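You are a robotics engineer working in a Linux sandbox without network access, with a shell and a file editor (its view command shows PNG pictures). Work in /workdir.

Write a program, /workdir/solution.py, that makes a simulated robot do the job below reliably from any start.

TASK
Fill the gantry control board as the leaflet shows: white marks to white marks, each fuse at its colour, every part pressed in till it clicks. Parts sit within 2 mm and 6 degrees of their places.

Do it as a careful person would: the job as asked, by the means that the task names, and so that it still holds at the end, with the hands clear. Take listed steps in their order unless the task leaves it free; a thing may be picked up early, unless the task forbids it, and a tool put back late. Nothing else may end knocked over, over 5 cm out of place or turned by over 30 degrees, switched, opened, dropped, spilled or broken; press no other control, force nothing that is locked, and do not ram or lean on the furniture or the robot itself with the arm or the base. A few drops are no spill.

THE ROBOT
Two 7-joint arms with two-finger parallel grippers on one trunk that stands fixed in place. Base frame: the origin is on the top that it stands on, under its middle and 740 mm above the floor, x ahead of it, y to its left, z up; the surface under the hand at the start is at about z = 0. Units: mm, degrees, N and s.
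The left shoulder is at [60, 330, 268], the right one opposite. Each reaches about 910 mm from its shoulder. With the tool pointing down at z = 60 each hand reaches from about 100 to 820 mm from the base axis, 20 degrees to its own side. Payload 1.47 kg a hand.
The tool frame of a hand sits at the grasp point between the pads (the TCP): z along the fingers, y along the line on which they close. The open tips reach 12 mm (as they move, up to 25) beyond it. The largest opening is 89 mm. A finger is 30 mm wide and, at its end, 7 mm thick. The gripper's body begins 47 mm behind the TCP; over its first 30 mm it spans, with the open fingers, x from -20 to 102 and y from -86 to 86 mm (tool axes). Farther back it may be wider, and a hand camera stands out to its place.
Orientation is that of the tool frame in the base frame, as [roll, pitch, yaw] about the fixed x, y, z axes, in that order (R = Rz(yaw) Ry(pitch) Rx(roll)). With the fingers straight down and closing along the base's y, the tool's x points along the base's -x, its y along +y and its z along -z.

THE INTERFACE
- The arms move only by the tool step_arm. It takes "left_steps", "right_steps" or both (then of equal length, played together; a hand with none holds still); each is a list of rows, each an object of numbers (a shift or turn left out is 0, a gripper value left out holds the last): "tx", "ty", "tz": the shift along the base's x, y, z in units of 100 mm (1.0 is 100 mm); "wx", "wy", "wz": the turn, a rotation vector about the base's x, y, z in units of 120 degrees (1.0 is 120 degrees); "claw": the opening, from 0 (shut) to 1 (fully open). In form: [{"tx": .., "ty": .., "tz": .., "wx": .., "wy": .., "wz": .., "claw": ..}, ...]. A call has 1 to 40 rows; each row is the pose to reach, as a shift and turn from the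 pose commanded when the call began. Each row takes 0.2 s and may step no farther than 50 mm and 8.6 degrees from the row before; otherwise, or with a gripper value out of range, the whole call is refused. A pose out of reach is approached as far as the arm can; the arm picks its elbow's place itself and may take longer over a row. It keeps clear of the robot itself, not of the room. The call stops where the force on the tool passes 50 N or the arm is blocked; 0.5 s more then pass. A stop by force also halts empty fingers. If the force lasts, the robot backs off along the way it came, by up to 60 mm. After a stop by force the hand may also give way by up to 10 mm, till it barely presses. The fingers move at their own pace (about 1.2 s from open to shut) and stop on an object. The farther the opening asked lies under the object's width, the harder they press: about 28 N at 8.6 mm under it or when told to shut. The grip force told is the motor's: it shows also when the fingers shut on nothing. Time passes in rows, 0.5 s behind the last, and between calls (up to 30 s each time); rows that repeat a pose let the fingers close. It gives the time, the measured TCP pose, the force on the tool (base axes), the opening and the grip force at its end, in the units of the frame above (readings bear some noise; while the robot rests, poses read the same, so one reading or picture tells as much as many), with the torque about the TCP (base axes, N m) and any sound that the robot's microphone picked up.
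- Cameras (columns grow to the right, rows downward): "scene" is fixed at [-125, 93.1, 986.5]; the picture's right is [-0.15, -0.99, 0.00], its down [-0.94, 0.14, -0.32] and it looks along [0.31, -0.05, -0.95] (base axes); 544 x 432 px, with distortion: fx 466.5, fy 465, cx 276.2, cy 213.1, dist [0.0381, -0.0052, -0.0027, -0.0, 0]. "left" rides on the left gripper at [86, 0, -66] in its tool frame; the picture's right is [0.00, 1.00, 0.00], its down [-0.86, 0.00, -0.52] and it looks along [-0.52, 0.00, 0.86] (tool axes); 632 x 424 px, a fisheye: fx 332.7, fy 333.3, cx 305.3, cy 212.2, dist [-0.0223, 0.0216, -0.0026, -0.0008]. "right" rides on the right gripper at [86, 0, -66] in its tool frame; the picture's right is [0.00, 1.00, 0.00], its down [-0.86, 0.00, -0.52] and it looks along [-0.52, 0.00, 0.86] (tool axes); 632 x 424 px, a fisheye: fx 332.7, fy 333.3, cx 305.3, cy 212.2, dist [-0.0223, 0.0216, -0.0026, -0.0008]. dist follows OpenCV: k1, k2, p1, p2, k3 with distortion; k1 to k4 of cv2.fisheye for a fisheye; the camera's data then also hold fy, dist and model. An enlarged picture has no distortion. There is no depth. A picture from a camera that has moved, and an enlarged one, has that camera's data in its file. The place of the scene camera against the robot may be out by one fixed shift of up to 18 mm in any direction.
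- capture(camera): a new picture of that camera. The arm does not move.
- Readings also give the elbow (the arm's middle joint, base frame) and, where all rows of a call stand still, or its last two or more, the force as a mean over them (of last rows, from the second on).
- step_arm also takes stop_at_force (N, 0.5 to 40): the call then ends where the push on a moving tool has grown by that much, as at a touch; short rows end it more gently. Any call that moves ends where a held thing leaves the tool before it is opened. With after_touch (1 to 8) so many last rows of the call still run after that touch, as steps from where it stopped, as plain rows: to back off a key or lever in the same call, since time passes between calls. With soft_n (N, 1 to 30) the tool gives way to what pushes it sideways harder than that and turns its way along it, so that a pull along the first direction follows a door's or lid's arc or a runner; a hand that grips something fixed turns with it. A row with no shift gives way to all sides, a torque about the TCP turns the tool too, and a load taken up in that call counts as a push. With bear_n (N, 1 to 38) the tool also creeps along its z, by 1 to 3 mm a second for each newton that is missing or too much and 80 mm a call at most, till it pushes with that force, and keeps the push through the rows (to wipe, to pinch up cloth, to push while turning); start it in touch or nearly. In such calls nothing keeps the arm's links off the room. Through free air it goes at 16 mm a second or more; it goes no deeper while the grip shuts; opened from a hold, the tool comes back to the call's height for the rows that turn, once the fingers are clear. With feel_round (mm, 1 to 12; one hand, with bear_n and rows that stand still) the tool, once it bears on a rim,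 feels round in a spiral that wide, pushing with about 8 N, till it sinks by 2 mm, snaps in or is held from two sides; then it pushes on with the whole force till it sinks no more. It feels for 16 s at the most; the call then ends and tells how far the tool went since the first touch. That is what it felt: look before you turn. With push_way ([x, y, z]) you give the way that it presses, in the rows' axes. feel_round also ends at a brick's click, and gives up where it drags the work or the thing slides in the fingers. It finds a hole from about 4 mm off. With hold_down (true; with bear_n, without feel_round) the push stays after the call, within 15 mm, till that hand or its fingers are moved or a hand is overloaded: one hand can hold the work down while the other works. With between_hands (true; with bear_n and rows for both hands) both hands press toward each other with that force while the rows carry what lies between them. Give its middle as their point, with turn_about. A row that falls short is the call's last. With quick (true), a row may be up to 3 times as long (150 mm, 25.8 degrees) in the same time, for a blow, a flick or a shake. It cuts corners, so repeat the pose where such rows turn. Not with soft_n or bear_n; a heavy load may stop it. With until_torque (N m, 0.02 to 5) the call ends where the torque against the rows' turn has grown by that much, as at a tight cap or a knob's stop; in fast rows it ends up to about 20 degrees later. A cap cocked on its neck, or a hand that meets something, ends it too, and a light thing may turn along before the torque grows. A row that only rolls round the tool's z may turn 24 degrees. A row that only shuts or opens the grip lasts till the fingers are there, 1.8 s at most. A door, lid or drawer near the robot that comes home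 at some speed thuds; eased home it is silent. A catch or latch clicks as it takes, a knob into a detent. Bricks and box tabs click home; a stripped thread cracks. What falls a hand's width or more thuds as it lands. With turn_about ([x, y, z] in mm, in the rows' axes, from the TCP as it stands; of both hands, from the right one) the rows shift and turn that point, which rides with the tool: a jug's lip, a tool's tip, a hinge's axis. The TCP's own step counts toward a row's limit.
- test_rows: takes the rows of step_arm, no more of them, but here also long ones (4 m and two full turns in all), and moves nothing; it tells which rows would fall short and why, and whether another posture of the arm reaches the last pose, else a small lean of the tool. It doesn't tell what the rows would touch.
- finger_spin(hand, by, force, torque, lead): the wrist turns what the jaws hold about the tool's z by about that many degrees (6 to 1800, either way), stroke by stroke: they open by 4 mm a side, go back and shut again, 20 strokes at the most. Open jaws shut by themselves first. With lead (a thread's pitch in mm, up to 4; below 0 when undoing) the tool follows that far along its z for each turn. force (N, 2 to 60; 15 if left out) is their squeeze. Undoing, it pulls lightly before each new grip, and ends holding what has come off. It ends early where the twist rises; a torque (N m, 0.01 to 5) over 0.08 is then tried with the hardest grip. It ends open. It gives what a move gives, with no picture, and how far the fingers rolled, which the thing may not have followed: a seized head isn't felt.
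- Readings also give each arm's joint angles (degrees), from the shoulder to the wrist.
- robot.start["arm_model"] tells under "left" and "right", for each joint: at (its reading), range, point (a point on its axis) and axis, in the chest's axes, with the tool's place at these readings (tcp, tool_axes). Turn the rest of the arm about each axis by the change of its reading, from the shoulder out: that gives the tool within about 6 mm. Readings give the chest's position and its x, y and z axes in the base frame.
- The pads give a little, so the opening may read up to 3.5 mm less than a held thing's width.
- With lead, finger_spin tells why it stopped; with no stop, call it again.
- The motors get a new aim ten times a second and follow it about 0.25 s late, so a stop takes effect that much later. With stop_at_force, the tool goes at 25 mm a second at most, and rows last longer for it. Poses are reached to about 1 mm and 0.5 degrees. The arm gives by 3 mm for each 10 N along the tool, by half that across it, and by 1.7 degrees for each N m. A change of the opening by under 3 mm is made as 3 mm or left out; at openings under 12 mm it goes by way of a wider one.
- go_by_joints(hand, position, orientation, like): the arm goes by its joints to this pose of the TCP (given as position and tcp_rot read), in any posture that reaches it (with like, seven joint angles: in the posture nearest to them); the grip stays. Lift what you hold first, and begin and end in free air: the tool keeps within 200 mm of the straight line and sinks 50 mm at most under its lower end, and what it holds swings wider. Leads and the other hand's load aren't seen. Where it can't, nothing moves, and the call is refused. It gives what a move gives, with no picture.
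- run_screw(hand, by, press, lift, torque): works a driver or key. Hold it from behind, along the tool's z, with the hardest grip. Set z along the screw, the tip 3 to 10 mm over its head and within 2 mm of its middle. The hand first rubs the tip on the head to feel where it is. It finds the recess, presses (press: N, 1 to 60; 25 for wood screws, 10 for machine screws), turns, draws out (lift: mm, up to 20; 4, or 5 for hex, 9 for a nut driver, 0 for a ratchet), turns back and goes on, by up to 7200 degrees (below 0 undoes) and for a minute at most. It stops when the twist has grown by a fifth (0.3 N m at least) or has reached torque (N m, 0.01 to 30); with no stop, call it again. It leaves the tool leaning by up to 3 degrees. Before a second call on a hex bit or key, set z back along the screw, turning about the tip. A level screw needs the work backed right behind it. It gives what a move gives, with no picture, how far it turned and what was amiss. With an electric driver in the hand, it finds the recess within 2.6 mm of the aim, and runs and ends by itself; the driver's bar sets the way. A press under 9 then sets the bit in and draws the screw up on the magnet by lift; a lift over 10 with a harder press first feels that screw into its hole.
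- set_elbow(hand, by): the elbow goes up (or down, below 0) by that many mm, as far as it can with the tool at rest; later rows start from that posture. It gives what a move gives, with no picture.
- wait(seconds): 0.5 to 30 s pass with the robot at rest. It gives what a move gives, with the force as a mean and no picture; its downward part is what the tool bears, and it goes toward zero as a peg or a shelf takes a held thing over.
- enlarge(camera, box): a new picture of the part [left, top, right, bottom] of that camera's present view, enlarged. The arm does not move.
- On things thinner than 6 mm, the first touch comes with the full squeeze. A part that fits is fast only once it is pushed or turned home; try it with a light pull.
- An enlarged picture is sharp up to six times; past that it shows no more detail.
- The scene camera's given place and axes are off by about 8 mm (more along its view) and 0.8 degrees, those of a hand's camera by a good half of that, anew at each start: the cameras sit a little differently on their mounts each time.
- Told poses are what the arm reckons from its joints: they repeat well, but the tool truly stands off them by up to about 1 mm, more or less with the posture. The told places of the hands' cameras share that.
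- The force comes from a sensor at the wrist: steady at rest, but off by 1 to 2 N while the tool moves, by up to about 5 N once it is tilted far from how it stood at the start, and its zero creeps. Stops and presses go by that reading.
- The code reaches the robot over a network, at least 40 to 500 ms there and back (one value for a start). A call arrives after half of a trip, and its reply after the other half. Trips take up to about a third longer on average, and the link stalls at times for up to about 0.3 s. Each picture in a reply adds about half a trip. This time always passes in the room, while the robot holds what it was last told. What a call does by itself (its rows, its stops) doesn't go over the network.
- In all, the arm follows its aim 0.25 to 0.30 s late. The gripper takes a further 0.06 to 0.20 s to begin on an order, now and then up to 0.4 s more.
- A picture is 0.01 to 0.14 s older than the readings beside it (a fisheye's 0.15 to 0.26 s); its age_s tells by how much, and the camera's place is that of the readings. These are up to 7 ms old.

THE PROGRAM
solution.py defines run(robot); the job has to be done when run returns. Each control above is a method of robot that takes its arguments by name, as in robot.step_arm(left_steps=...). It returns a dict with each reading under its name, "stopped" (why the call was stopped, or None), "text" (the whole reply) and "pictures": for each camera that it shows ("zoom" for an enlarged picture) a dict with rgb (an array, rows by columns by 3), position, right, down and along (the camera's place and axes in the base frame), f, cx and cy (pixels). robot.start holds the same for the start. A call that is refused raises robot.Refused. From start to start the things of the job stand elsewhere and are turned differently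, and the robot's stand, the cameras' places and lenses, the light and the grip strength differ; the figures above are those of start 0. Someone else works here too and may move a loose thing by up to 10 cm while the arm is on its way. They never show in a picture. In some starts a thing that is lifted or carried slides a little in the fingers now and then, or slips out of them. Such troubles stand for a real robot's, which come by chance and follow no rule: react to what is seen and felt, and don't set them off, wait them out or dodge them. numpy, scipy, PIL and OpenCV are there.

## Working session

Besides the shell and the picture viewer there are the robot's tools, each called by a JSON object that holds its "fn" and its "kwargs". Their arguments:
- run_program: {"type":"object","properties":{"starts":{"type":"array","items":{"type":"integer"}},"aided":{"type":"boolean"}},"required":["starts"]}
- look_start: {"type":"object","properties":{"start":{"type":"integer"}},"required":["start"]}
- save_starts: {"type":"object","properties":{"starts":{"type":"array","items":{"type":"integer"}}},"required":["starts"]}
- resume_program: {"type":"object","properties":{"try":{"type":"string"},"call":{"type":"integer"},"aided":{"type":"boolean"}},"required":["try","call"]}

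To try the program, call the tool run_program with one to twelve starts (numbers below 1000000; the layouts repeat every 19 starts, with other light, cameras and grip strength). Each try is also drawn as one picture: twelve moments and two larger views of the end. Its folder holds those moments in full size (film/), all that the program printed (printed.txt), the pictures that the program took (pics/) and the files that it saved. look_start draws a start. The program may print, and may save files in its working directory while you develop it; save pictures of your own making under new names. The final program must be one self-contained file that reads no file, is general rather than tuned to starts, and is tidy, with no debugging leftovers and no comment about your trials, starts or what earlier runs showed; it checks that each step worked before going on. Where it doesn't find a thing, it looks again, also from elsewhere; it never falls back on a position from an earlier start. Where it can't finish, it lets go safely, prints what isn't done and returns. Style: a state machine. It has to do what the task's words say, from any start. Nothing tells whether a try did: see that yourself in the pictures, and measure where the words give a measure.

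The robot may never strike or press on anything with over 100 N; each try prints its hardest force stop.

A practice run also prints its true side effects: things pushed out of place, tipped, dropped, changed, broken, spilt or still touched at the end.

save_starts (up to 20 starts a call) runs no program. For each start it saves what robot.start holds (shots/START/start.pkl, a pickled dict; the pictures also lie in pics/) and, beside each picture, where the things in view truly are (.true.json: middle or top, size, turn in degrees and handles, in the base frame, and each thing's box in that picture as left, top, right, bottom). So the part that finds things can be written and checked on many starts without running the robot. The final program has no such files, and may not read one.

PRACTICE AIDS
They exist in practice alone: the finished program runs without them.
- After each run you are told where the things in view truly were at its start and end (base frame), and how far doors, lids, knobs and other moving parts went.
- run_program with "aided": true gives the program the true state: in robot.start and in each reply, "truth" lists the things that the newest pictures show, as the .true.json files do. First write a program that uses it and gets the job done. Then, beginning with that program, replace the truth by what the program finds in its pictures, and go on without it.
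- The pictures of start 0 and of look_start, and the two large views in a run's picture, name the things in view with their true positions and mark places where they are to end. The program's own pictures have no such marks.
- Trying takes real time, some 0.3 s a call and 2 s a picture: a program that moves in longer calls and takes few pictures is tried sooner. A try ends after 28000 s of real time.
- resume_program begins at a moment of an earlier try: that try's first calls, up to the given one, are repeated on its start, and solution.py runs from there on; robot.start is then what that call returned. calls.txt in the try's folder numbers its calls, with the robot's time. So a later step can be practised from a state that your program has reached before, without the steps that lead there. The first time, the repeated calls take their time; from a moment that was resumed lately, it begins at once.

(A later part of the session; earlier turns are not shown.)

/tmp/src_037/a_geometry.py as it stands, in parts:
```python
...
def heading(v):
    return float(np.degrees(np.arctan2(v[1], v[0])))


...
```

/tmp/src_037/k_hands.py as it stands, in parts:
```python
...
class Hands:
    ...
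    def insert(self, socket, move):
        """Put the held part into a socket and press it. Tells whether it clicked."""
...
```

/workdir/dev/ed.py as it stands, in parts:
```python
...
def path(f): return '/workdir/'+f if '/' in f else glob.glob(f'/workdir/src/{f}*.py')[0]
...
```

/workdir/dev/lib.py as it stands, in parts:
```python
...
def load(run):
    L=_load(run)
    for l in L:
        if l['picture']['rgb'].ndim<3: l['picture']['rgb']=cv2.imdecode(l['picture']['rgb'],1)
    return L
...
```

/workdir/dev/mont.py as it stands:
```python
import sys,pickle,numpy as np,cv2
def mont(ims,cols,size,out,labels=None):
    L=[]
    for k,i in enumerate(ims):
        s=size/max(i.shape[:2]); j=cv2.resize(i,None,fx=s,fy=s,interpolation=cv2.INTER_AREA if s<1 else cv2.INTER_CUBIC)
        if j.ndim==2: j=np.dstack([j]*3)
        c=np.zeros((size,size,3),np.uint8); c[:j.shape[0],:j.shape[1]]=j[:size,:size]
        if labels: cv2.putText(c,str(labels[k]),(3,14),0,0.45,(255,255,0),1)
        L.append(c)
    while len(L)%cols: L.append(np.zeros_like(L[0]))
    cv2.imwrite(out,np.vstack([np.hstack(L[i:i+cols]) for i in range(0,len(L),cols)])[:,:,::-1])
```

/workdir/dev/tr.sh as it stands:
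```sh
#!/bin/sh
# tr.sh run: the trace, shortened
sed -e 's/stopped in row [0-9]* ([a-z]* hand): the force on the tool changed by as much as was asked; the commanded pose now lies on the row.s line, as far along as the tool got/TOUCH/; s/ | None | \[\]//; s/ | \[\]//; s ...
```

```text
truly, at the end (base frame, mm): purple stepper driver middle [301.0, 77.0, 26.0], turned -90.0 degrees; green terminal block middle [351.0, 77.0, 26.0], turned -90.0 degrees; purple stepper driver middle [301.0, 125.0, 26.0], turned -90.0 degrees; green terminal block middle [351.0, 125.0, 26.0], turned -90.0 degrees; purple stepper driver middle [301.0, 29.0, 26.0], turned -90.0 degrees; green terminal block middle [351.0, 29.0, 27.0], turned -90.0 degrees; red fuse middle [245.0, 26.0, 24.0], turned -90.0 degrees; blue fuse middle [245.0, -4.0, 24.0], turned -90.0 degrees; yellow fuse middle [245.0, -34.0, 24.0], turned -90.0 degrees; black relay middle [247.0, 76.0, 32.0], turned -90.0 degrees; black relay middle [247.0, 128.0, 32.0], turned -90.0 degrees; blue processor module middle [317.0, -58.0, 24.0], turned -90.0 degrees; brown capacitor middle [327.0, -14.0, 34.0], turned -90.0 degrees; pink puzzle piece middle [340.0, -475.0, 16.0], turned 176.0 degrees; dark output flange middle [302.0, 550.0, 26.0], turned -80.0 degrees; white puzzle piece middle [380.0, -368.0, 16.0], turned 96.0 degrees
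10 A: the right fingers shut to 13 mm and not on the red fuse.
10 A: the right fingers met something 4 mm early.
10 A: the left fingers met something 4 mm early.
10 A: the right fingers met something 3 mm early.
All parts are seated.
time 1184.8 real 1542 seated 13

start 66: the program ran to its end; ended at 978 s after 655 calls; force stops 0; side effects: none; picture: runs/037_start66/film.png
truly, at the start (base frame, mm): purple stepper driver middle [327.0, 309.0, 12.0], turned 8.0 degrees; green terminal block middle [84.0, -26.0, 12.0], turned -132.0 degrees; purple stepper driver middle [393.0, 114.0, 12.0], turned 21.0 degrees; green terminal block middle [413.0, -264.0, 12.0], turned -66.0 degrees; purple stepper driver middle [403.0, -93.0, 12.0], turned 169.0 degrees; green terminal block middle [265.0, -179.0, 7.0], turned -77.0 degrees; red fuse middle [243.0, -75.0, 15.0], turned 65.0 degrees; blue fuse middle [155.0, -174.0, 3.0], turned -57.0 degrees; yellow fuse middle [227.0, -146.0, 3.0], turned -110.0 degrees; black relay middle [417.0, 238.0, 18.0], turned -179.0 degrees; black relay middle [172.0, 221.0, 18.0], turned -2.0 degrees; blue processor module middle [282.0, 271.0, 10.0], turned -168.0 degrees; brown capacitor middle [202.0, -239.0, 9.0], turned -26.0 degrees; control board leaflet middle [564.0, 40.0, 133.0], turned -90.0 degrees; pink parts holder middle [335.0, -195.0, 8.0], turned -90.0 degrees; white puzzle piece middle [380.0, -368.0, 16.0], turned 96.0 degrees
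truly, at the end (base frame, mm): purple stepper driver middle [301.0, 77.0, 26.0], turned -90.0 degrees; green terminal block middle [351.0, 77.0, 26.0], turned -89.0 degrees; purple stepper driver middle [301.0, 125.0, 26.0], turned -89.0 degrees; green terminal block middle [351.0, 125.0, 26.0], turned -90.0 degrees; purple stepper driver middle [301.0, 29.0, 26.0], turned -90.0 degrees; green terminal block middle [351.0, 29.0, 26.0], turned -90.0 degrees; red fuse middle [245.0, 26.0, 24.0], turned -90.0 degrees; blue fuse middle [245.0, -4.0, 24.0], turned -90.0 degrees; yellow fuse middle [245.0, -34.0, 24.0], turned -90.0 degrees; black relay middle [247.0, 76.0, 32.0], turned -90.0 degrees; black relay middle [247.0, 128.0, 32.0], turned -90.0 degrees; blue processor module middle [317.0, -58.0, 24.0], turned -90.0 degrees; brown capacitor middle [327.0, -14.0, 34.0], turned -90.0 degrees; pink puzzle piece middle [340.0, -475.0, 16.0], turned 176.0 degrees; dark output flange middle [302.0, 550.0, 26.0], turned -80.0 degrees; white puzzle piece middle [380.0, -368.0, 16.0], turned 96.0 degrees
MOTOR Z: the terminal block has slid in the left hand.
All parts are seated.
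time 977.9 real 1261 seated 13

start 67: the program ran to its end; ended at 2736 s after 1610 calls; force stops 16, the hardest at 72 N; side effects: none; picture: runs/037_start67/film.png
truly, at the start (base frame, mm): purple stepper driver middle [367.0, 296.0, 12.0], turned 140.0 degrees; green terminal block middle [404.0, 232.0, 12.0], turned -155.0 degrees; purple stepper driver middle [505.0, 360.0, 12.0], turned 71.0 degrees; green terminal block middle [233.0, -256.0, 12.0], turned -86.0 degrees; purple stepper driver middle [219.0, 368.0, 12.0], turned 177.0 degrees; green terminal block middle [403.0, -8.0, 7.0], turned 101.0 degrees; red fuse middle [350.0, -24.0, 15.0], turned 87.0 degrees; blue fuse middle [171.0, -1.0, 3.0], turned 95.0 degrees; yellow fuse middle [190.0, -140.0, 3.0], turned 123.0 degrees; black relay middle [122.0, 221.0, 18.0], turned 117.0 degrees; black relay middle [325.0, 370.0, 18.0], turned 136.0 degrees; blue processor module middle [144.0, 126.0, 10.0], turned 23.0 degrees; brown capacitor middle [141.0, -6.0, 9.0], turned -86.0 degrees; control board leaflet middle [534.0, 75.0, 133.0], turned -90.0 degrees; pink parts holder middle [335.0, -145.0, 8.0], turned -90.0 degrees; white puzzle piece middle [380.0, -318.0, 16.0], turned 96.0 degrees
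truly, at the end (base frame, mm): purple stepper driver middle [301.0, 79.0, 26.0], turned -90.0 degrees; green terminal block middle [351.0, 127.0, 26.0], turned -90.0 degrees; purple stepper driver middle [301.0, 175.0, 26.0], turned -90.0 degrees; green terminal block middle [351.0, 175.0, 27.0], turned -90.0 degrees; purple stepper driver middle [301.0, 127.0, 26.0], turned -90.0 degrees; green terminal block middle [277.0, 146.0, 23.0], turned 3.0 degrees; red fuse middle [245.0, 76.0, 24.0], turned -90.0 degrees; blue fuse middle [245.0, 46.0, 24.0], turned -90.0 degrees; yellow fuse middle [245.0, 16.0, 24.0], turned -90.0 degrees; black relay middle [247.0, 178.0, 32.0], turned -90.0 degrees; black relay middle [247.0, 126.0, 32.0], turned -90.0 degrees; blue processor module middle [317.0, -8.0, 24.0], turned -90.0 degrees; brown capacitor middle [327.0, 36.0, 34.0], turned -90.0 degrees; pink puzzle piece middle [340.0, -425.0, 16.0], turned 176.0 degrees; white puzzle piece middle [380.0, -318.0, 16.0], turned 96.0 degrees; dark output flange middle [302.0, 600.0, 26.0], turned -80.0 degrees
imit at 60 N (the readings are from after the stop); the commanded pose is now the measured one.
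MOTOR Z: the right hand was stopped (right hand): the force on the tool passed its limit at 55 N (the readings are from after the stop); the commanded pose is now the measured one.
MOTOR Z: the right hand was stopped (right hand): the force on the tool passed its limit at 57 N (the readings are from after the stop); the commanded pose is now the measured one.
MOTOR Z: the right hand was stopped (right hand): the force on the tool passed its limit at 55 N (the readings are from after the stop); the commanded pose is now the measured one.
MOTOR Z: the right hand was stopped (right hand): the force on the tool passed its limit at 68 N (the readings are from after the stop); the commanded pose is now the measured one.
MOTOR Z: the right hand was stopped (right hand): the force on the tool passed its limit at 54 N (the readings are from after the stop); the commanded pose is now the measured one.
MOTOR Z: the right hand was stopped (right hand): the force on the tool passed its limit at 72 N (the readings are from after the stop); the commanded pose is now the measured one.
MOTOR Z: the right hand was stopped (right hand): the force on the tool passed its limit at 50 N (the readings are from after the stop); the commanded pose is now the measured one.
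MOTOR Z: the right hand was stopped (right hand): the force on the tool passed its limit at 50 N (the readings are from after the stop); the commanded pose is now the measured one.
MOTOR Z: the right hand was stopped (right hand): the force on the tool passed its limit at 50 N (the readings are from after the stop); the commanded pose is now the measured one.
MOTOR Z: the right hand was stopped (right hand): the force on the tool passed its limit at 50 N (the readings are from after the stop); the commanded pose is now the measured one.
MOTOR Z: the right hand was stopped (right hand): the force on the tool passed its limit at 50 N (the readings are from after the stop); the commanded pose is now the measured one.
MOTOR Z: the right hand was stopped (right hand): the force on the tool passed its limit at 50 N (the readings are from after the stop); the commanded pose is now the measured one.
MOTOR Z: the right hand was stopped (right hand): the force on the tool passed its limit at 50 N (the readings are from after the stop); the commanded pose is now the measured one.
Not done: MOTOR Z
time 2735.7 real 2836 seated 12

start 68: the program ran to its end; ended at 1497 s after 1039 calls; force stops 0; side effects: none; picture: runs/037_start68/film.png
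truly, at the start (base frame, mm): purple stepper driver middle [354.0, 202.0, 12.0], turned -26.0 degrees; green terminal block middle [474.0, -51.0, 12.0], turned -173.0 degrees; purple stepper driver middle [503.0, 283.0, 12.0], turned -67.0 degrees; green terminal block middle [491.0, -273.0, 12.0], turned 93.0 degrees; purple stepper driver middle [247.0, -29.0, 12.0], turned -146.0 degrees; green terminal block middle [396.0, -304.0, 12.0], turned 160.0 degrees; red fuse middle [480.0, -141.0, 3.0], turned -176.0 degrees; blue fuse middle [545.0, -214.0, 3.0], turned 23.0 degrees; yellow fuse middle [375.0, -194.0, 19.0], turned -88.0 degrees; black relay middle [179.0, 64.0, 18.0], turned 93.0 degrees; black relay middle [113.0, 258.0, 18.0], turned -75.0 degrees; blue processor module middle [223.0, 299.0, 10.0], turned 61.0 degrees; brown capacitor middle [233.0, 1.0, 9.0], turned 60.0 degrees; white puzzle piece middle [430.0, -368.0, 16.0], turned 96.0 degrees; pink parts holder middle [399.0, -185.0, 8.0], turned -88.0 degrees; pink puzzle piece middle [390.0, -475.0, 16.0], turned 176.0 degrees
truly, at the end (base frame, mm): purple stepper driver middle [351.0, 125.0, 26.0], turned -90.0 degrees; green terminal block middle [401.0, 77.0, 26.0], turned -90.0 degrees; purple stepper driver middle [351.0, 77.0, 26.0], turned -90.0 degrees; green terminal block middle [401.0, 125.0, 26.0], turned -90.0 degrees; purple stepper driver middle [351.0, 29.0, 26.0], turned -90.0 degrees; green terminal block middle [401.0, 29.0, 26.0], turned -90.0 degrees; red fuse middle [295.0, 26.0, 24.0], turned -90.0 degrees; blue fuse middle [295.0, -4.0, 24.0], turned 90.0 degrees; yellow fuse middle [295.0, -34.0, 24.0], turned -90.0 degrees; black relay middle [297.0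, 128.0, 32.0], turned -90.0 degrees; black relay middle [297.0, 76.0, 32.0], turned -90.0 degrees; blue processor module middle [367.0, -58.0, 24.0], turned -90.0 degrees; brown capacitor middle [377.0, -14.0, 34.0], turned -90.0 degrees; dark output flange middle [352.0, 550.0, 26.0], turned -80.0 degrees; pink puzzle piece middle [390.0, -475.0, 16.0], turned 176.0 degrees; white puzzle piece middle [430.0, -368.0, 16.0], turned 96.0 degrees
15 A: the left hand was stopped (left hand): the held thing left the tool; the commanded pose is now the measured one.
15 A: the left hand was stopped in row 7 (left hand): the held thing left the tool; the commanded pose is now the measured one.
10 A: the right camera cannot be turned on [ 480. -143.    3.].
10 A: the right camera cannot be turned on [ 480. -143.    3.].
10 A: the right camera cannot be turned on [ 480. -143.    3.].
10 A: the right camera cannot be turned on [ 480. -143.    3.].
10 A: the right camera cannot be turned on [ 480. -143.    3.].
10 A: the right camera cannot be turned on [ 480. -143.    3.].
10 A: the right camera cannot be turned on [ 480. -143.    3.].
10 A: the right camera cannot be turned on [ 480. -143.    3.].
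10 A: the right camera cannot be turned on [ 480. -143.    3.].
10 A: the right camera cannot be turned on [ 480. -143.    3.].
10 A: the right camera cannot be turned on [ 480. -143.    3.].
10 A: the right camera cannot be turned on [ 480. -143.    3.].
10 A: the right camera cannot be turned on [ 480. -143.    3.].
10 A: the right camera cannot be turned on [ 480. -143.    3.].
All parts are seated.
time 1496.8 real 1826 seated 13

start 69: the program ran to its end; ended at 1667 s after 939 calls; force stops 0; side effects: none; picture: runs/037_start69/film.png
truly, at the start (base frame, mm): purple stepper driver middle [361.0, 370.0, 12.0], turned 34.0 degrees; green terminal block middle [92.0, 123.0, 12.0], turned -109.0 degrees; purple stepper driver middle [234.0, 372.0, 12.0], turned -178.0 degrees; green terminal block middle [79.0, 232.0, 12.0], turned 113.0 degrees; purple stepper driver middle [322.0, 439.0, 12.0], turned 77.0 degrees; green terminal block middle [143.0, 65.0, 7.0], turned -80.0 degrees; red fuse middle [300.0, 58.0, 7.0], turned 92.0 degrees; blue fuse middle [345.0, 81.0, 3.0], turned -89.0 degrees; yellow fuse middle [235.0, -22.0, 3.0], turned 36.0 degrees; black relay middle [314.0, 379.0, 18.0], turned 16.0 degrees; black relay middle [278.0, 496.0, 18.0], turned 35.0 degrees; blue processor module middle [54.0, 448.0, 10.0], turned 133.0 degrees; brown capacitor middle [116.0, -93.0, 9.0], turned 114.0 degrees; control board leaflet middle [504.0, 207.0, 133.0], turned -88.0 degrees; white puzzle piece middle [330.0, -218.0, 16.0], turned 96.0 degrees; pink parts holder middle [175.0, -41.0, 8.0], turned -65.0 degrees
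truly, at the end (base frame, mm): purple stepper driver middle [251.0, 275.0, 26.0], turned -90.0 degrees; green terminal block middle [301.0, 179.0, 26.0], turned -90.0 degrees; purple stepper driver middle [251.0, 179.0, 26.0], turned -90.0 degrees; green terminal block middle [301.0, 275.0, 26.0], turned -90.0 degrees; purple stepper driver middle [251.0, 227.0, 26.0], turned -90.0 degrees; green terminal block middle [301.0, 227.0, 26.0], turned -90.0 degrees; red fuse middle [195.0, 176.0, 24.0], turned 90.0 degrees; blue fuse middle [195.0, 146.0, 24.0], turned -90.0 degrees; yellow fuse middle [195.0, 116.0, 24.0], turned 90.0 degrees; black relay middle [197.0, 226.0, 32.0], turned -90.0 degrees; black relay middle [197.0, 278.0, 32.0], turned -90.0 degrees; blue processor module middle [267.0, 92.0, 24.0], turned -90.0 degrees; brown capacitor middle [277.0, 136.0, 34.0], turned -90.0 degrees; wooden puzzle frame middle [265.0, -490.0, 9.0], turned -90.0 degrees; pink puzzle piece middle [290.0, -325.0, 16.0], turned 176.0 degrees; control board leaflet middle [504.0, 207.0, 133.0], turned -88.0 degrees
MOTOR X: the right hand was stopped (right hand): the held thing left the tool; the commanded pose is now the measured one.
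15 A: the left fingers shut to 0 mm and not on the blue fuse.
10 A: the left hand was stopped (left hand): the held thing left the tool; the commanded pose is now the measured one.
All parts are seated.
time 1666.6 real 2261 seated 13

start 70: the program ran to its end; ended at 1343 s after 808 calls; force stops 0; side effects: none; picture: runs/037_start70/film.png
truly, at the start (base frame, mm): purple stepper driver middle [351.0, 304.0, 12.0], turned 60.0 degrees; green terminal block middle [102.0, -235.0, 12.0], turned -3.0 degrees; purple stepper driver middle [153.0, 86.0, 12.0], turned 9.0 degrees; green terminal block middle [203.0, -163.0, 12.0], turned -155.0 degrees; purple stepper driver middle [186.0, 209.0, 12.0], turned 81.0 degrees; green terminal block middle [432.0, -121.0, 12.0], turned -145.0 degrees; red fuse middle [212.0, -224.0, 3.0], turned -110.0 degrees; blue fuse middle [138.0, -130.0, 3.0], turned -20.0 degrees; yellow fuse middle [257.0, -310.0, 3.0], turned -146.0 degrees; black relay middle [426.0, 201.0, 18.0], turned 31.0 degrees; black relay middle [272.0, 268.0, 18.0], turned -168.0 degrees; blue processor module middle [90.0, 59.0, 10.0], turned -105.0 degrees; brown capacitor middle [414.0, -191.0, 9.0], turned 23.0 degrees; control board leaflet middle [562.0, 52.0, 133.0], turned -90.0 degrees; pink parts holder middle [335.0, -195.0, 8.0], turned -90.0 degrees; white puzzle piece middle [380.0, -368.0, 16.0], turned 96.0 degrees
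truly, at the end (base frame, mm): purple stepper driver middle [301.0, 77.0, 26.0], turned -90.0 degrees; green terminal block middle [351.0, 29.0, 26.0], turned -90.0 degrees; purple stepper driver middle [301.0, 29.0, 26.0], turned -90.0 degrees; green terminal block middle [351.0, 125.0, 26.0], turned -90.0 degrees; purple stepper driver middle [301.0, 125.0, 26.0], turned -90.0 degrees; green terminal block middle [351.0, 77.0, 26.0], turned -90.0 degrees; red fuse middle [245.0, 26.0, 24.0], turned 90.0 degrees; blue fuse middle [245.0, -4.0, 24.0], turned -90.0 degrees; yellow fuse middle [245.0, -34.0, 24.0], turned -90.0 degrees; black relay middle [451.0, 175.0, 18.0], turned 93.0 degrees; black relay middle [247.0, 128.0, 32.0], turned -90.0 degrees; blue processor module middle [317.0, -58.0, 24.0], turned -90.0 degrees; brown capacitor middle [327.0, -14.0, 34.0], turned -90.0 degrees; pink puzzle piece middle [340.0, -475.0, 16.0], turned 176.0 degrees; dark output flange middle [302.0, 550.0, 26.0], turned -80.0 degrees; white puzzle piece middle [380.0, -368.0, 16.0], turned 96.0 degrees
: the left camera cannot be turned on [ -7. 301.  10.].
RELAY B: the left camera cannot be turned on [ -7. 301.  10.].
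RELAY B: the left camera cannot be turned on [ -7. 301.  10.].
RELAY B: the left camera cannot be turned on [ -7. 301.  10.].
RELAY B: the left camera cannot be turned on [ -7. 301.  10.].
RELAY B: the left camera cannot be turned on [ -7. 301.  10.].
RELAY B: the left camera cannot be turned on [ -7. 301.  10.].
RELAY B: the left camera cannot be turned on [ -7. 301.  10.].
RELAY B: the left camera cannot be turned on [ -7. 301.  10.].
RELAY B: the left camera cannot be turned on [ -7. 301.  10.].
RELAY B: the left camera cannot be turned on [ -7. 301.  10.].
RELAY B: the left camera cannot be turned on [ -7. 301.  10.].
RELAY B: the left camera cannot be turned on [ -7. 301.  10.].
RELAY B: the left camera cannot be turned on [ -7. 301.  10.].
RELAY B: the left camera cannot be turned on [ -7. 301.  10.].
RELAY B: the left camera cannot be turned on [ -7. 301.  10.].
RELAY B: the left camera cannot be turned on [ -7. 301.  10.].
RELAY B: the left camera cannot be turned on [ -7. 301.  10.].
RELAY B: the left camera cannot be turned on [ -7. 301.  10.].
RELAY B: the left camera cannot be turned on [ -7. 301.  10.].
RELAY B: the left camera cannot be turned on [ -7. 301.  10.].
RELAY B: the left camera cannot be turned on [ -7. 301.  10.].
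RELAY B: the left camera cannot be turned on [ -7. 301.  10.].
RELAY B: the left camera cannot be turned on [ -7. 301.  10.].
RELAY B: the left camera cannot be turned on [ -7. 301.  10.].
RELAY B: the left camera cannot be turned on [ -7. 301.  10.].
RELAY B: the left camera cannot be turned on [ -7. 301.  10.].
RELAY B: the left camera cannot be turned on [ -7. 301.  10.].
RELAY B: the left camera cannot be turned on [ -7. 301.  10.].
RELAY B: the left camera cannot be turned on [ -7. 301.  10.].
RELAY B: the left camera cannot be turned on [ -7. 301.  10.].
RELAY B: the left camera cannot be turned on [ -7. 301.  10.].
RELAY B: the left camera cannot be turned on [ -7. 301.  10.].
RELAY B: the left camera cannot be turned on [ -7. 301.  10.].
RELAY B: the left camera cannot be turned on [ -7. 301.  10.].
RELAY B: the left camera cannot be turned on [ -7. 301.  10.].
RELAY B: the left camera cannot be turned on [ -7. 301.  10.].
RELAY B: the left camera cannot be turned on [ -7. 301.  10.].
RELAY B: the left camera cannot be turned on [ -7. 301.  10.].
Not done: RELAY B
time 1342.9 real 1833 seated 12

start 74: the program ran to its end; ended at 4610 s after 2626 calls; force stops 7, the hardest at 60 N; side effects: none; picture: runs/037_start74/film.png
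truly, at the start (base frame, mm): purple stepper driver middle [363.0, 260.0, 12.0], turned -98.0 degrees; green terminal block middle [252.0, -242.0, 12.0], turned -77.0 degrees; purple stepper driver middle [413.0, 341.0, 12.0], turned -53.0 degrees; green terminal block middle [229.0, 73.0, 12.0], turned -170.0 degrees; purple stepper driver middle [187.0, 178.0, 12.0], turned 133.0 degrees; green terminal block middle [547.0, -221.0, 12.0], turned -64.0 degrees; red fuse middle [300.0, -95.0, 3.0], turned 21.0 degrees; blue fuse middle [464.0, -88.0, 3.0], turned -155.0 degrees; yellow fuse middle [361.0, -153.0, 19.0], turned -90.0 degrees; black relay middle [488.0, 128.0, 18.0], turned 33.0 degrees; black relay middle [285.0, 344.0, 18.0], turned 1.0 degrees; blue processor module middle [216.0, 372.0, 10.0], turned -161.0 degrees; brown capacitor middle [204.0, -135.0, 9.0], turned 157.0 degrees; pink parts holder middle [385.0, -145.0, 8.0], turned -90.0 degrees; control board leaflet middle [628.0, 126.0, 133.0], turned -92.0 degrees; white puzzle piece middle [430.0, -318.0, 16.0], turned 96.0 degrees
truly, at the end (base frame, mm): purple stepper driver middle [351.0, 127.0, 26.0], turned -90.0 degrees; green terminal block middle [401.0, 127.0, 26.0], turned -90.0 degrees; purple stepper driver middle [351.0, 175.0, 26.0], turned -90.0 degrees; green terminal block middle [401.0, 175.0, 26.0], turned -90.0 degrees; purple stepper driver middle [351.0, 79.0, 26.0], turned -89.0 degrees; green terminal block middle [401.0, 79.0, 26.0], turned -90.0 degrees; red fuse middle [295.0, 76.0, 24.0], turned -90.0 degrees; blue fuse middle [295.0, 46.0, 24.0], turned 90.0 degrees; yellow fuse middle [295.0, 16.0, 24.0], turned -90.0 degrees; black relay middle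 [297.0, 126.0, 32.0], turned -90.0 degrees; black relay middle [297.0, 178.0, 32.0], turned -89.0 degrees; blue processor module middle [367.0, -8.0, 24.0], turned -90.0 degrees; brown capacitor middle [376.0, 39.0, 41.0], turned -91.0 degrees; pink puzzle piece middle [390.0, -425.0, 16.0], turned 176.0 degrees; red puzzle piece middle [280.0, -430.0, 16.0], turned 10.0 degrees; dark output flange middle [352.0, 600.0, 26.0], turned -80.0 degrees
8.   3.].
15 A: the right camera cannot be turned on [465. -88.   3.].
RELAY B: the fingers have no room round the relay.
RELAY B: the left camera cannot be turned on [489. 128.  18.].
RELAY B: the left camera cannot be turned on [489. 128.  18.].
RELAY B: the left camera cannot be turned on [489. 128.  18.].
RELAY B: the left camera cannot be turned on [489. 128.  18.].
RELAY B: the left camera cannot be turned on [489. 128.  18.].
RELAY B: the left camera cannot be turned on [489. 128.  18.].
RELAY B: the left camera cannot be turned on [489. 128.  18.].
RELAY B: the left camera cannot be turned on [489. 128.  18.].
RELAY B: the left camera cannot be turned on [489. 128.  18.].
RELAY B: the left camera cannot be turned on [489. 128.  18.].
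RELAY B: the left camera cannot be turned on [489. 128.  18.].
RELAY B: the left camera cannot be turned on [489. 128.  18.].
RELAY B: the left camera cannot be turned on [489. 128.  18.].
2200 uF: the left hand was stopped (left hand): the force on the tool passed its limit at 50 N (the readings are from after the stop); the commanded pose is now the measured one.
RELAY B: the left hand was stopped (left hand): the held thing left the tool; the commanded pose is now the measured one.
2200 uF: the left hand was stopped (left hand): the force on the tool passed its limit at 50 N (the readings are from after the stop); the commanded pose is now the measured one.
2200 uF: the left hand was stopped (left hand): the force on the tool passed its limit at 50 N (the readings are from after the stop); the commanded pose is now the measured one.
2200 uF: the left hand was stopped (left hand): the force on the tool passed its limit at 50 N (the readings are from after the stop); the commanded pose is now the measured one.
2200 uF: the right camera cannot be turned on [ -15. -254.    9.].
2200 uF: the right camera cannot be turned on [ -16. -257.    9.].
2200 uF: the left hand was stopped (left hand): the force on the tool passed its limit at 50 N (the readings are from after the stop); the commanded pose is now the measured one.
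2200 uF: the left hand was stopped (left hand): the force on the tool passed its limit at 60 N (the readings are from after the stop); the commanded pose is now the measured one.
2200 uF: the left hand was stopped (left hand): the force on the tool passed its limit at 50 N (the readings are from after the stop); the commanded pose is now the measured one.
Not done: 2200 uF
time 4609.7 real 4478 seated 12

start 75: the program ran to its end; ended at 8170 s after 5819 calls; force stops 0; side effects: none; picture: runs/037_start75/film.png
truly, at the start (base frame, mm): purple stepper driver middle [177.0, 349.0, 12.0], turned -52.0 degrees; green terminal block middle [187.0, -49.0, 12.0], turned -104.0 degrees; purple stepper driver middle [408.0, 443.0, 12.0], turned 10.0 degrees; green terminal block middle [172.0, 81.0, 12.0], turned 130.0 degrees; purple stepper driver middle [204.0, 167.0, 12.0], turned 4.0 degrees; green terminal block middle [464.0, -120.0, 12.0], turned -53.0 degrees; red fuse middle [216.0, 9.0, 3.0], turned 142.0 degrees; blue fuse middle [330.0, -31.0, 9.0], turned -31.0 degrees; yellow fuse middle [314.0, -110.0, 3.0], turned 143.0 degrees; black relay middle [229.0, 318.0, 18.0], turned -4.0 degrees; black relay middle [340.0, 401.0, 18.0], turned -38.0 degrees; blue processor module middle [153.0, 426.0, 10.0], turned -107.0 degrees; brown capacitor middle [491.0, 78.0, 9.0], turned 56.0 degrees; control board leaflet middle [604.0, 89.0, 133.0], turned -90.0 degrees; pink parts holder middle [385.0, -95.0, 8.0], turned -90.0 degrees; dark output flange middle [352.0, 650.0, 26.0], turned -80.0 degrees
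truly, at the end (base frame, mm): purple stepper driver middle [351.0, 129.0, 26.0], turned -90.0 degrees; green terminal block middle [401.0, 129.0, 26.0], turned -90.0 degrees; purple stepper driver middle [351.0, 177.0, 26.0], turned -90.0 degrees; green terminal block middle [401.0, 225.0, 26.0], turned -90.0 degrees; purple stepper driver middle [351.0, 225.0, 26.0], turned -90.0 degrees; green terminal block middle [401.0, 177.0, 26.0], turned -90.0 degrees; red fuse middle [295.0, 126.0, 24.0], turned -90.0 degrees; blue fuse middle [295.0, 96.0, 24.0], turned -90.0 degrees; yellow fuse middle [295.0, 66.0, 24.0], turned -90.0 degrees; black relay middle [297.0, 228.0, 32.0], turned -90.0 degrees; black relay middle [297.0, 176.0, 32.0], turned -90.0 degrees; blue processor module middle [367.0, 42.0, 24.0], turned -90.0 degrees; brown capacitor middle [377.0, 86.0, 34.0], turned -90.0 degrees; pink puzzle piece middle [390.0, -375.0, 16.0], turned 176.0 degrees; wooden puzzle frame middle [365.0, -540.0, 9.0], turned -90.0 degrees; red puzzle piece middle [280.0, -380.0, 16.0], turned 10.0 degrees
2200 uF: the left camera cannot be turned on [489.  73.   9.].
2200 uF: the left camera cannot be turned on [489.  73.   9.].
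2200 uF: the left camera cannot be turned on [489.  73.   9.].
2200 uF: the left camera cannot be turned on [489.  73.   9.].
2200 uF: the left camera cannot be turned on [489.  73.   9.].
2200 uF: the left camera cannot be turned on [489.  73.   9.].
2200 uF: the left camera cannot be turned on [489.  73.   9.].
2200 uF: the left camera cannot be turned on [489.  73.   9.].
2200 uF: the left camera cannot be turned on [489.  73.   9.].
2200 uF: the left camera cannot be turned on [489.  73.   9.].
2200 uF: the left camera cannot be turned on [489.  73.   9.].
2200 uF: the left camera cannot be turned on [489.  73.   9.].
2200 uF: the left camera cannot be turned on [489.  73.   9.].
2200 uF: the left camera cannot be turned on [489.  73.   9.].
15 A: the fingers have no room round the blue fuse.
15 A: the fingers have no room round the blue fuse.
15 A: the fingers have no room round the blue fuse.
15 A: the fingers have no room round the blue fuse.
15 A: the fingers have no room round the blue fuse.
2200 uF: the left camera cannot be turned on [489.  73.   9.].
2200 uF: the left camera cannot be turned on [489.  73.   9.].
2200 uF: the left camera cannot be turned on [489.  73.   9.].
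2200 uF: the left camera cannot be turned on [489.  73.   9.].
2200 uF: the left camera cannot be turned on [489.  73.   9.].
2200 uF: the left camera cannot be turned on [489.  73.   9.].
2200 uF: the left camera cannot be turned on [489.  73.   9.].
2200 uF: the left camera cannot be turned on [489.  73.   9.].
2200 uF: the left camera cannot be turned on [489.  73.   9.].
2200 uF: the left camera cannot be turned on [489.  73.   9.].
2200 uF: the left camera cannot be turned on [489.  73.   9.].
2200 uF: the left camera cannot be turned on [489.  73.   9.].
2200 uF: the left camera cannot be turned on [489.  73.   9.].
2200 uF: the left camera cannot be turned on [489.  73.   9.].
15 A: the fingers have no room round the blue fuse.
15 A: the fingers have no room round the blue fuse.
15 A: the fingers have no room round the blue fuse.
15 A: the fingers have no room round the blue fuse.
15 A: the fingers have no room round the blue fuse.
15 A: the fingers have no room round the blue fuse.
All parts are seated.
time 8170.3 real 6894 seated 13
```

```bash
cd /workdir; cat dev/sum.sh; for s in 68 70 74 75; do echo == $s; python - <<EOF
import sys; sys.path.insert(0,'/workdir/dev')
from lib import *
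S=pickle.load(open('/workdir/runs/037_start$s/snaps.pkl','rb'))
last=None
for n in sorted(S):
    d=S[n]; cur=(d['leaflet'][:2,3].round().tolist(), round(heading(d['leaflet'][:3,0])), d['board'][:2,3].round().tolist(), d['holder'] is not None and (d['holder'][:2,3].round().tolist(), round(heading(d['holder'][:3,0]))))
    if cur!=last: print(n,cur)
    last=cur
EOF
done
```

```text
#!/bin/sh
# sum.sh run-prefix: sounds, troubles and detours of each try
for r in /workdir/runs/$1*; do t=$r/trace.txt
echo "== $(basename $r) snaps $(grep -c snap $t) thud $(grep -c thud $t) pop $(grep -c '| pop\|, pop' $t) refused $(grep -c REFUSED $t) lay $(grep -c '] lay_down' $t) pass $(grep -c '] pass_over' $t) press $(grep -c '] press' $t) search $(grep -c '] search' $t) survey $(grep -c '] survey' $t) review $(grep -c '] review' $t) bears $(grep -c bear_n $t)"
grep "TROUBLE\|BUG" $t | cut -c1-200
sed -n '/] review/,$p' $t | grep height | awk '{printf "%s ", ($2=="None"?"None":sprintf("%.1f",$2))} END {print ""}'
done
== 68
77 ([523.0, 45.0], -2, [345.0, 39.0], ([399.0, -185.0], 2))
594 ([354.0, -78.0], -2, [345.0, 39.0], ([241.0, 337.0], -90))
903 ([522.0, 43.0], -1, [345.0, 39.0], ([215.0, 89.0], 179))
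== 70
74 ([467.0, 47.0], -1, [295.0, 40.0], ([335.0, -194.0], 0))
733 ([467.0, 47.0], -1, [295.0, 40.0], ([335.0, -194.0], 180))
== 74
78 ([532.0, 129.0], -2, [345.0, 91.0], ([385.0, -145.0], 0))
630 ([331.0, -2.0], 2, [345.0, 91.0], ([386.0, -146.0], 180))
891 ([531.0, 129.0], -2, [345.0, 91.0], ([386.0, -147.0], -180))
1179 ([332.0, -2.0], 2, [345.0, 91.0], ([216.0, 118.0], 180))
1415 ([535.0, 185.0], -2, [345.0, 91.0], ([386.0, -145.0], 180))
1710 ([543.0, 126.0], -4, [345.0, 91.0], ([386.0, -145.0], 0))
2105 ([542.0, 124.0], -5, [345.0, 91.0], ([386.0, -145.0], 0))
2360 ([541.0, 122.0], -5, [345.0, 91.0], ([387.0, -145.0], 0))
2625 ([329.0, -1.0], 3, [345.0, 91.0], ([213.0, 95.0], -180))
== 75
73 ([508.0, 90.0], 0, [345.0, 141.0], ([385.0, -95.0], -180))
600 ([331.0, 49.0], 2, [345.0, 141.0], ([238.0, 430.0], -90))
5499 ([508.0, 90.0], 0, [345.0, 141.0], ([386.0, -93.0], 180))
```

```bash
cd /workdir; ls runs/037_start70; dev/tr.sh 037_start70 | grep -v "{} pos" | cut -c1-200 | sed -n '/locate RELAY A/,$p' | head -70
```

```text
bench.pkl
calls.txt
film
film.png
log.pkl
moves.pkl
pics
printed.txt
snaps.pkl
solution.py
start.pkl
states.pkl
trace.txt
[S122 c543 t=838 real=1051] locate RELAY A
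[S123 c543 t=838 real=1051] approach RELAY A
 plan [273.29 268.74 17.56] ('right', 0.8, 'hold1 w27 +13 z[-0. 0. -1.] x[-1. 0. 0.] tip[-0.01 0. 10.04] A394')
[S124 c546 t=844 real=1054] aim RELAY A
 followed#104 relay worth 0.86 sup 0.96 moved [0.23 -1.4 0.] turned [-0.2 0.31 0.11]
[S125 c548 t=845 real=1056] pick RELAY A
 #551 right {'saf': 4.0} pos [273.4, 267.0, 45.3] F [0.2, -0.1, 0.0] w 40.0 g 0.0
[S126 c554 t=852 real=1061] route RELAY A
 held#105 relay worth 0.61 sup 0.89 moved [0.01 0.27 -0.07] turned [0.1 -0.07 0.02]
[S127 c556 t=853 real=1063] insert RELAY A
 held#106 relay worth 0.44 sup 0.86 moved [0.03 0.26 -0.02] turned [0.09 -0.13 -0.01]
 goal [248.03 127.92 58.97] from here [0.3 -0.34 -20.32 0.05 0.11 0.02] hold1 w27 +13 z[-0.01 0. -1.] x[-1. 0. 0.01] tip[0.31 -0.27 10.] A394
 held#107 relay worth 0.59 sup 0.87 moved [-0.01 0.23 -0.] turned [0.08 -0.04 -0.02]
 goal [247.84 128. 59.11] from here [0.19 -0.11 -13.69 0.07 0.08 0.05] hold1 w27 +13 z[-0.01 0. -1.] x[-1. 0. 0.01] tip[0.31 -0.24 10.] A394
 #565 right {'bear_n': 28, 'push_way': [-0.0, -0.0, -1.0], 'feel_round': 3} pos [248.5, 126.3, 59.8] F [0.8, 1.1, 0.4] w 26.8 g 28.0 | stopped in row 3 (right hand): it sank and bears again, or is hel
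[S128 c565 t=872 real=1084] release RELAY A
[S129 c568 t=875 real=1087] verify RELAY A
 height#108 1.0443012653787278
[S130 c570 t=876 real=1089] choose RELAY A
[S131 c570 t=876 real=1089] locate RELAY B
[S132 c570 t=876 real=1089] approach RELAY B
 plan [426.17 202.31 17.57] ('left', 0.1, 'hold0 w27 +13 z[0. 0.01 -1.] x[0. 1. 0.01] tip[0. 0.02 10.1] A394')
[S133 c574 t=887 real=1096] aim RELAY B
 followed#109 relay worth 0.87 sup 0.96 moved [-0.24 -0.89 -0.05] turned [0.17 0.11 0.13]
[S134 c576 t=888 real=1098] pick RELAY B
 #579 left {'saf': 4.0} pos [426.1, 201.6, 44.9] F [-0.7, 0.3, -0.2] w 40.0 g 0.1
[S135 c582 t=896 real=1103] route RELAY B
 held#110 relay worth 0.71 sup 0.96 moved [0.2 0.18 0.13] turned [-0.05 -0.03 0.12]
[S136 c584 t=897 real=1105] insert RELAY B
 TROUBLE the left hand was stopped (left hand): the held thing left the tool; the commanded pose is now the measured one
[S137 c585 t=900 real=1108] recover RELAY B
[S138 c589 t=904 real=1111] search RELAY B
[S139 c593 t=909 real=1115] locate RELAY B
 inspect [450.12 175.01 17.31] None
[S140 c603 t=922 real=1133] locate RELAY B
 inspect [453.53 178.36 10.36] None
[S141 c609 t=928 real=1147] locate RELAY B
[S142 c609 t=928 real=1147] survey RELAY B
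[S143 c647 t=980 real=1212] locate RELAY B
 inspect [6.32 23.29 10.36] None
[S144 c651 t=995 real=1225] locate RELAY B
 TROUBLE the left camera cannot be turned on [678. 260. 10.]
[S145 c651 t=995 real=1225] recover RELAY B
[S146 c651 t=995 real=1225] locate RELAY B
 TROUBLE the right camera cannot be turned on [3. -283. 10.]
[S147 c652 t=1000 real=1235] recover RELAY B
[S148 c652 t=1000 real=1235] locate RELAY B
 inspect [451.65 177.68 17.44] (([455.74, 175.86, 11.91]), ([0.01, -1. , 0.07]), 0.38)
[S149 c659 t=1013 real=1248] approach RELAY B
 plan [455.74 175.86 14.13] ('left', 7.0, 'hold0 w27 +13 z[0. 0.96 -0.28] x[0. 0.28 0.96] tip[0. -10.61 3.09] A84')
[S150 c662 t=1025 real=1266] aim RELAY B
 followed#132 relay worth 0.29 sup 0.47 moved [-1.78 0.42 -0.25] turned [-0. 0.08 -0.07]
[S151 c664 t=1026 real=1268] search RELAY B
[S152 c668 t=1031 real=1273] locate RELAY B
 inspect [455.74 175.86 14.13] None
[S153 c678 t=1043 real=1286] locate RELAY B
[S154 c678 t=1043 real=1286] survey RELAY B
[S155 c717 t=1095 real=1356] locate RELAY B
 TROUBLE the left camera cannot be turned on [-7. 301. 10.]
[S156 c718 t=1106 real=1378] recover RELAY B
[S157 c718 t=1106 real=1378] locate RELAY B
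 inspect [120.15 385.54 17.49] None
[S158 c726 t=1128 real=1400] locate RELAY B
 TROUBLE the left camera cannot be turned on [686. 325. 10.]
[S159 c726 t=1128 real=1400] recover RELAY B
[S160 c726 t=1128 real=1400] locate RELAY B
 inspect [54.89 37.77 10.36] None
[S161 c733 t=1139 real=1410] locate RELAY B
 TROUBLE the left camera cannot be turned on [-7. 301. 10.]
[S162 c733 t=1139 real=1418] recover RELAY B
```

```bash
cd /workdir/dev; cat show.py t_lean.py | head -70; python - <<'EOF'
from lib import *
L=load('037_start70')
for i,l in enumerate(L):
    if 108<i<140: print(i,l['n'],l['tag'],l['hand'],l['camera'][:3,3].round())
EOF
```

```text
from lib import *
def view_of(l): return View(l['picture'],l.get('camera',told_camera(l['picture'])),[(finger_shape(l['reading'][l['hand']+'_gripper_width']),tool_of(l))])
if __name__=='__main__':
    L=load(sys.argv[1]); I=eval(sys.argv[2]); I=[I] if isinstance(I,int) else list(I); ims=[]
    for i in I:
        l=L[i]; v=view_of(l); im=(255*(v.rgb/255.)**.7).astype('u1')
        for n,p0,p1,w in l.get('fits',[])[-1:] if len(sys.argv)<5 else []: im=draw(v,kind_of(n).shape,p1,im)
        ims.append(im)
    size=int(sys.argv[3]) if len(sys.argv)>3 else 400
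    mont(ims,min(len(ims),1600//size),size,'/workdir/viz/a.png',[f'{i} {L[i]["tag"][0]} {L[i]["hand"]}' for i in I])
"""replay measure on the inspect views of a run: t_lean.py RUN first_index kind"""
from show import *
src=open('/workdir/dev/spy.py').read(); exec(src[src.index('def freeze('):src.index('SNAPS = {}')])
def bench_at(run,n):
    S=pickle.load(open(glob.glob(f'/workdir/runs/{run}*')[0]+'/states.pkl','rb')); s=[s for s in S if s['n']<n][-1]; st=thaw(s['state'],{}); return Bench(**st['bench']),st
if __name__=='__main__':
    run=sys.argv[1]; L=load(run); i=int(sys.argv[2]); b,st=bench_at(run,L[i]['n']); V=[view_of(L[i]),view_of(L[i+1])]; kind=st['job']['socket'].kind
    m=max([p for p in b.loose if p.kind is kind] or [p for p in b.doubtful if p.kind is kind],key=lambda p:p.worth).middle
    r=measure(V,kind,m,b); print(r.middle,r.pose[2,:3],r.worth,r.support)
    body=np.array([0,0,6.45]); out=[r]
    for ax in (X,):
        f=r.pose@frame(None,body)@turn(ax,180)@frame(None,-body); q=judged(V,kind,fit_edges(V,kind.shape,f,spring(2,6))); print(q.middle,q.pose[2,:3],q.worth,q.support); out.append(q)
    ims=[(255*(v.rgb/255.)**.7).astype('u1') for v in V]
    mont(ims+[draw(v,kind.shape,p.pose,im.copy()) for p in out for v,im in zip(V,ims)],3,520,'/workdir/viz/a.png')
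109 576 ('aim', 'RELAY B') left [348. 157. 145.]
110 584 ('route', 'RELAY B') left [348. 156. 184.]
111 593 ('search', 'RELAY B') left [378. 157. 477.]
112 596 ('locate', 'RELAY B') left [410. 177. 238.]
113 599 ('locate', 'RELAY B') left [453. 288. 211.]
114 603 ('locate', 'RELAY B') left [449. 177. 406.]
115 606 ('locate', 'RELAY B') left [432. 147. 231.]
116 609 ('locate', 'RELAY B') left [430. 289. 204.]
117 612 ('survey', 'RELAY B') left [106. 494. 433.]
118 615 ('survey', 'RELAY B') left [276. 461. 433.]
119 618 ('survey', 'RELAY B') left [466. 462. 433.]
120 621 ('survey', 'RELAY B') left [505. 279. 433.]
121 624 ('survey', 'RELAY B') left [368. 280. 433.]
122 627 ('survey', 'RELAY B') left [158. 280. 434.]
123 632 ('survey', 'RELAY B') right [152.  63. 421.]
124 635 ('survey', 'RELAY B') right [272.  30. 421.]
125 638 ('survey', 'RELAY B') right [463.  35. 420.]
126 641 ('survey', 'RELAY B') right [ 502. -146.  420.]
127 644 ('survey', 'RELAY B') right [ 363. -147.  420.]
128 647 ('survey', 'RELAY B') right [  63. -185.  420.]
129 651 ('locate', 'RELAY B') left [ 84.  25. 221.]
130 656 ('locate', 'RELAY B') left [431. 147. 239.]
131 659 ('locate', 'RELAY B') left [428. 288. 211.]
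132 664 ('aim', 'RELAY B') left [346. 169. 128.]
133 668 ('search', 'RELAY B') left [454. 177. 404.]
134 671 ('locate', 'RELAY B') left [416. 177. 236.]
135 674 ('locate', 'RELAY B') left [458. 288. 208.]
136 678 ('locate', 'RELAY B') left [454. 177. 404.]
137 683 ('survey', 'RELAY B') left [-36. 427. 407.]
138 686 ('survey', 'RELAY B') left [265. 423. 433.]
139 689 ('survey', 'RELAY B') left [473. 374. 433.]
```

```bash
cd /workdir/dev; python show.py 037_start70 '[111,112,113,114,130,131,132,133]' 400 nofit
```

```text
(no output)
```

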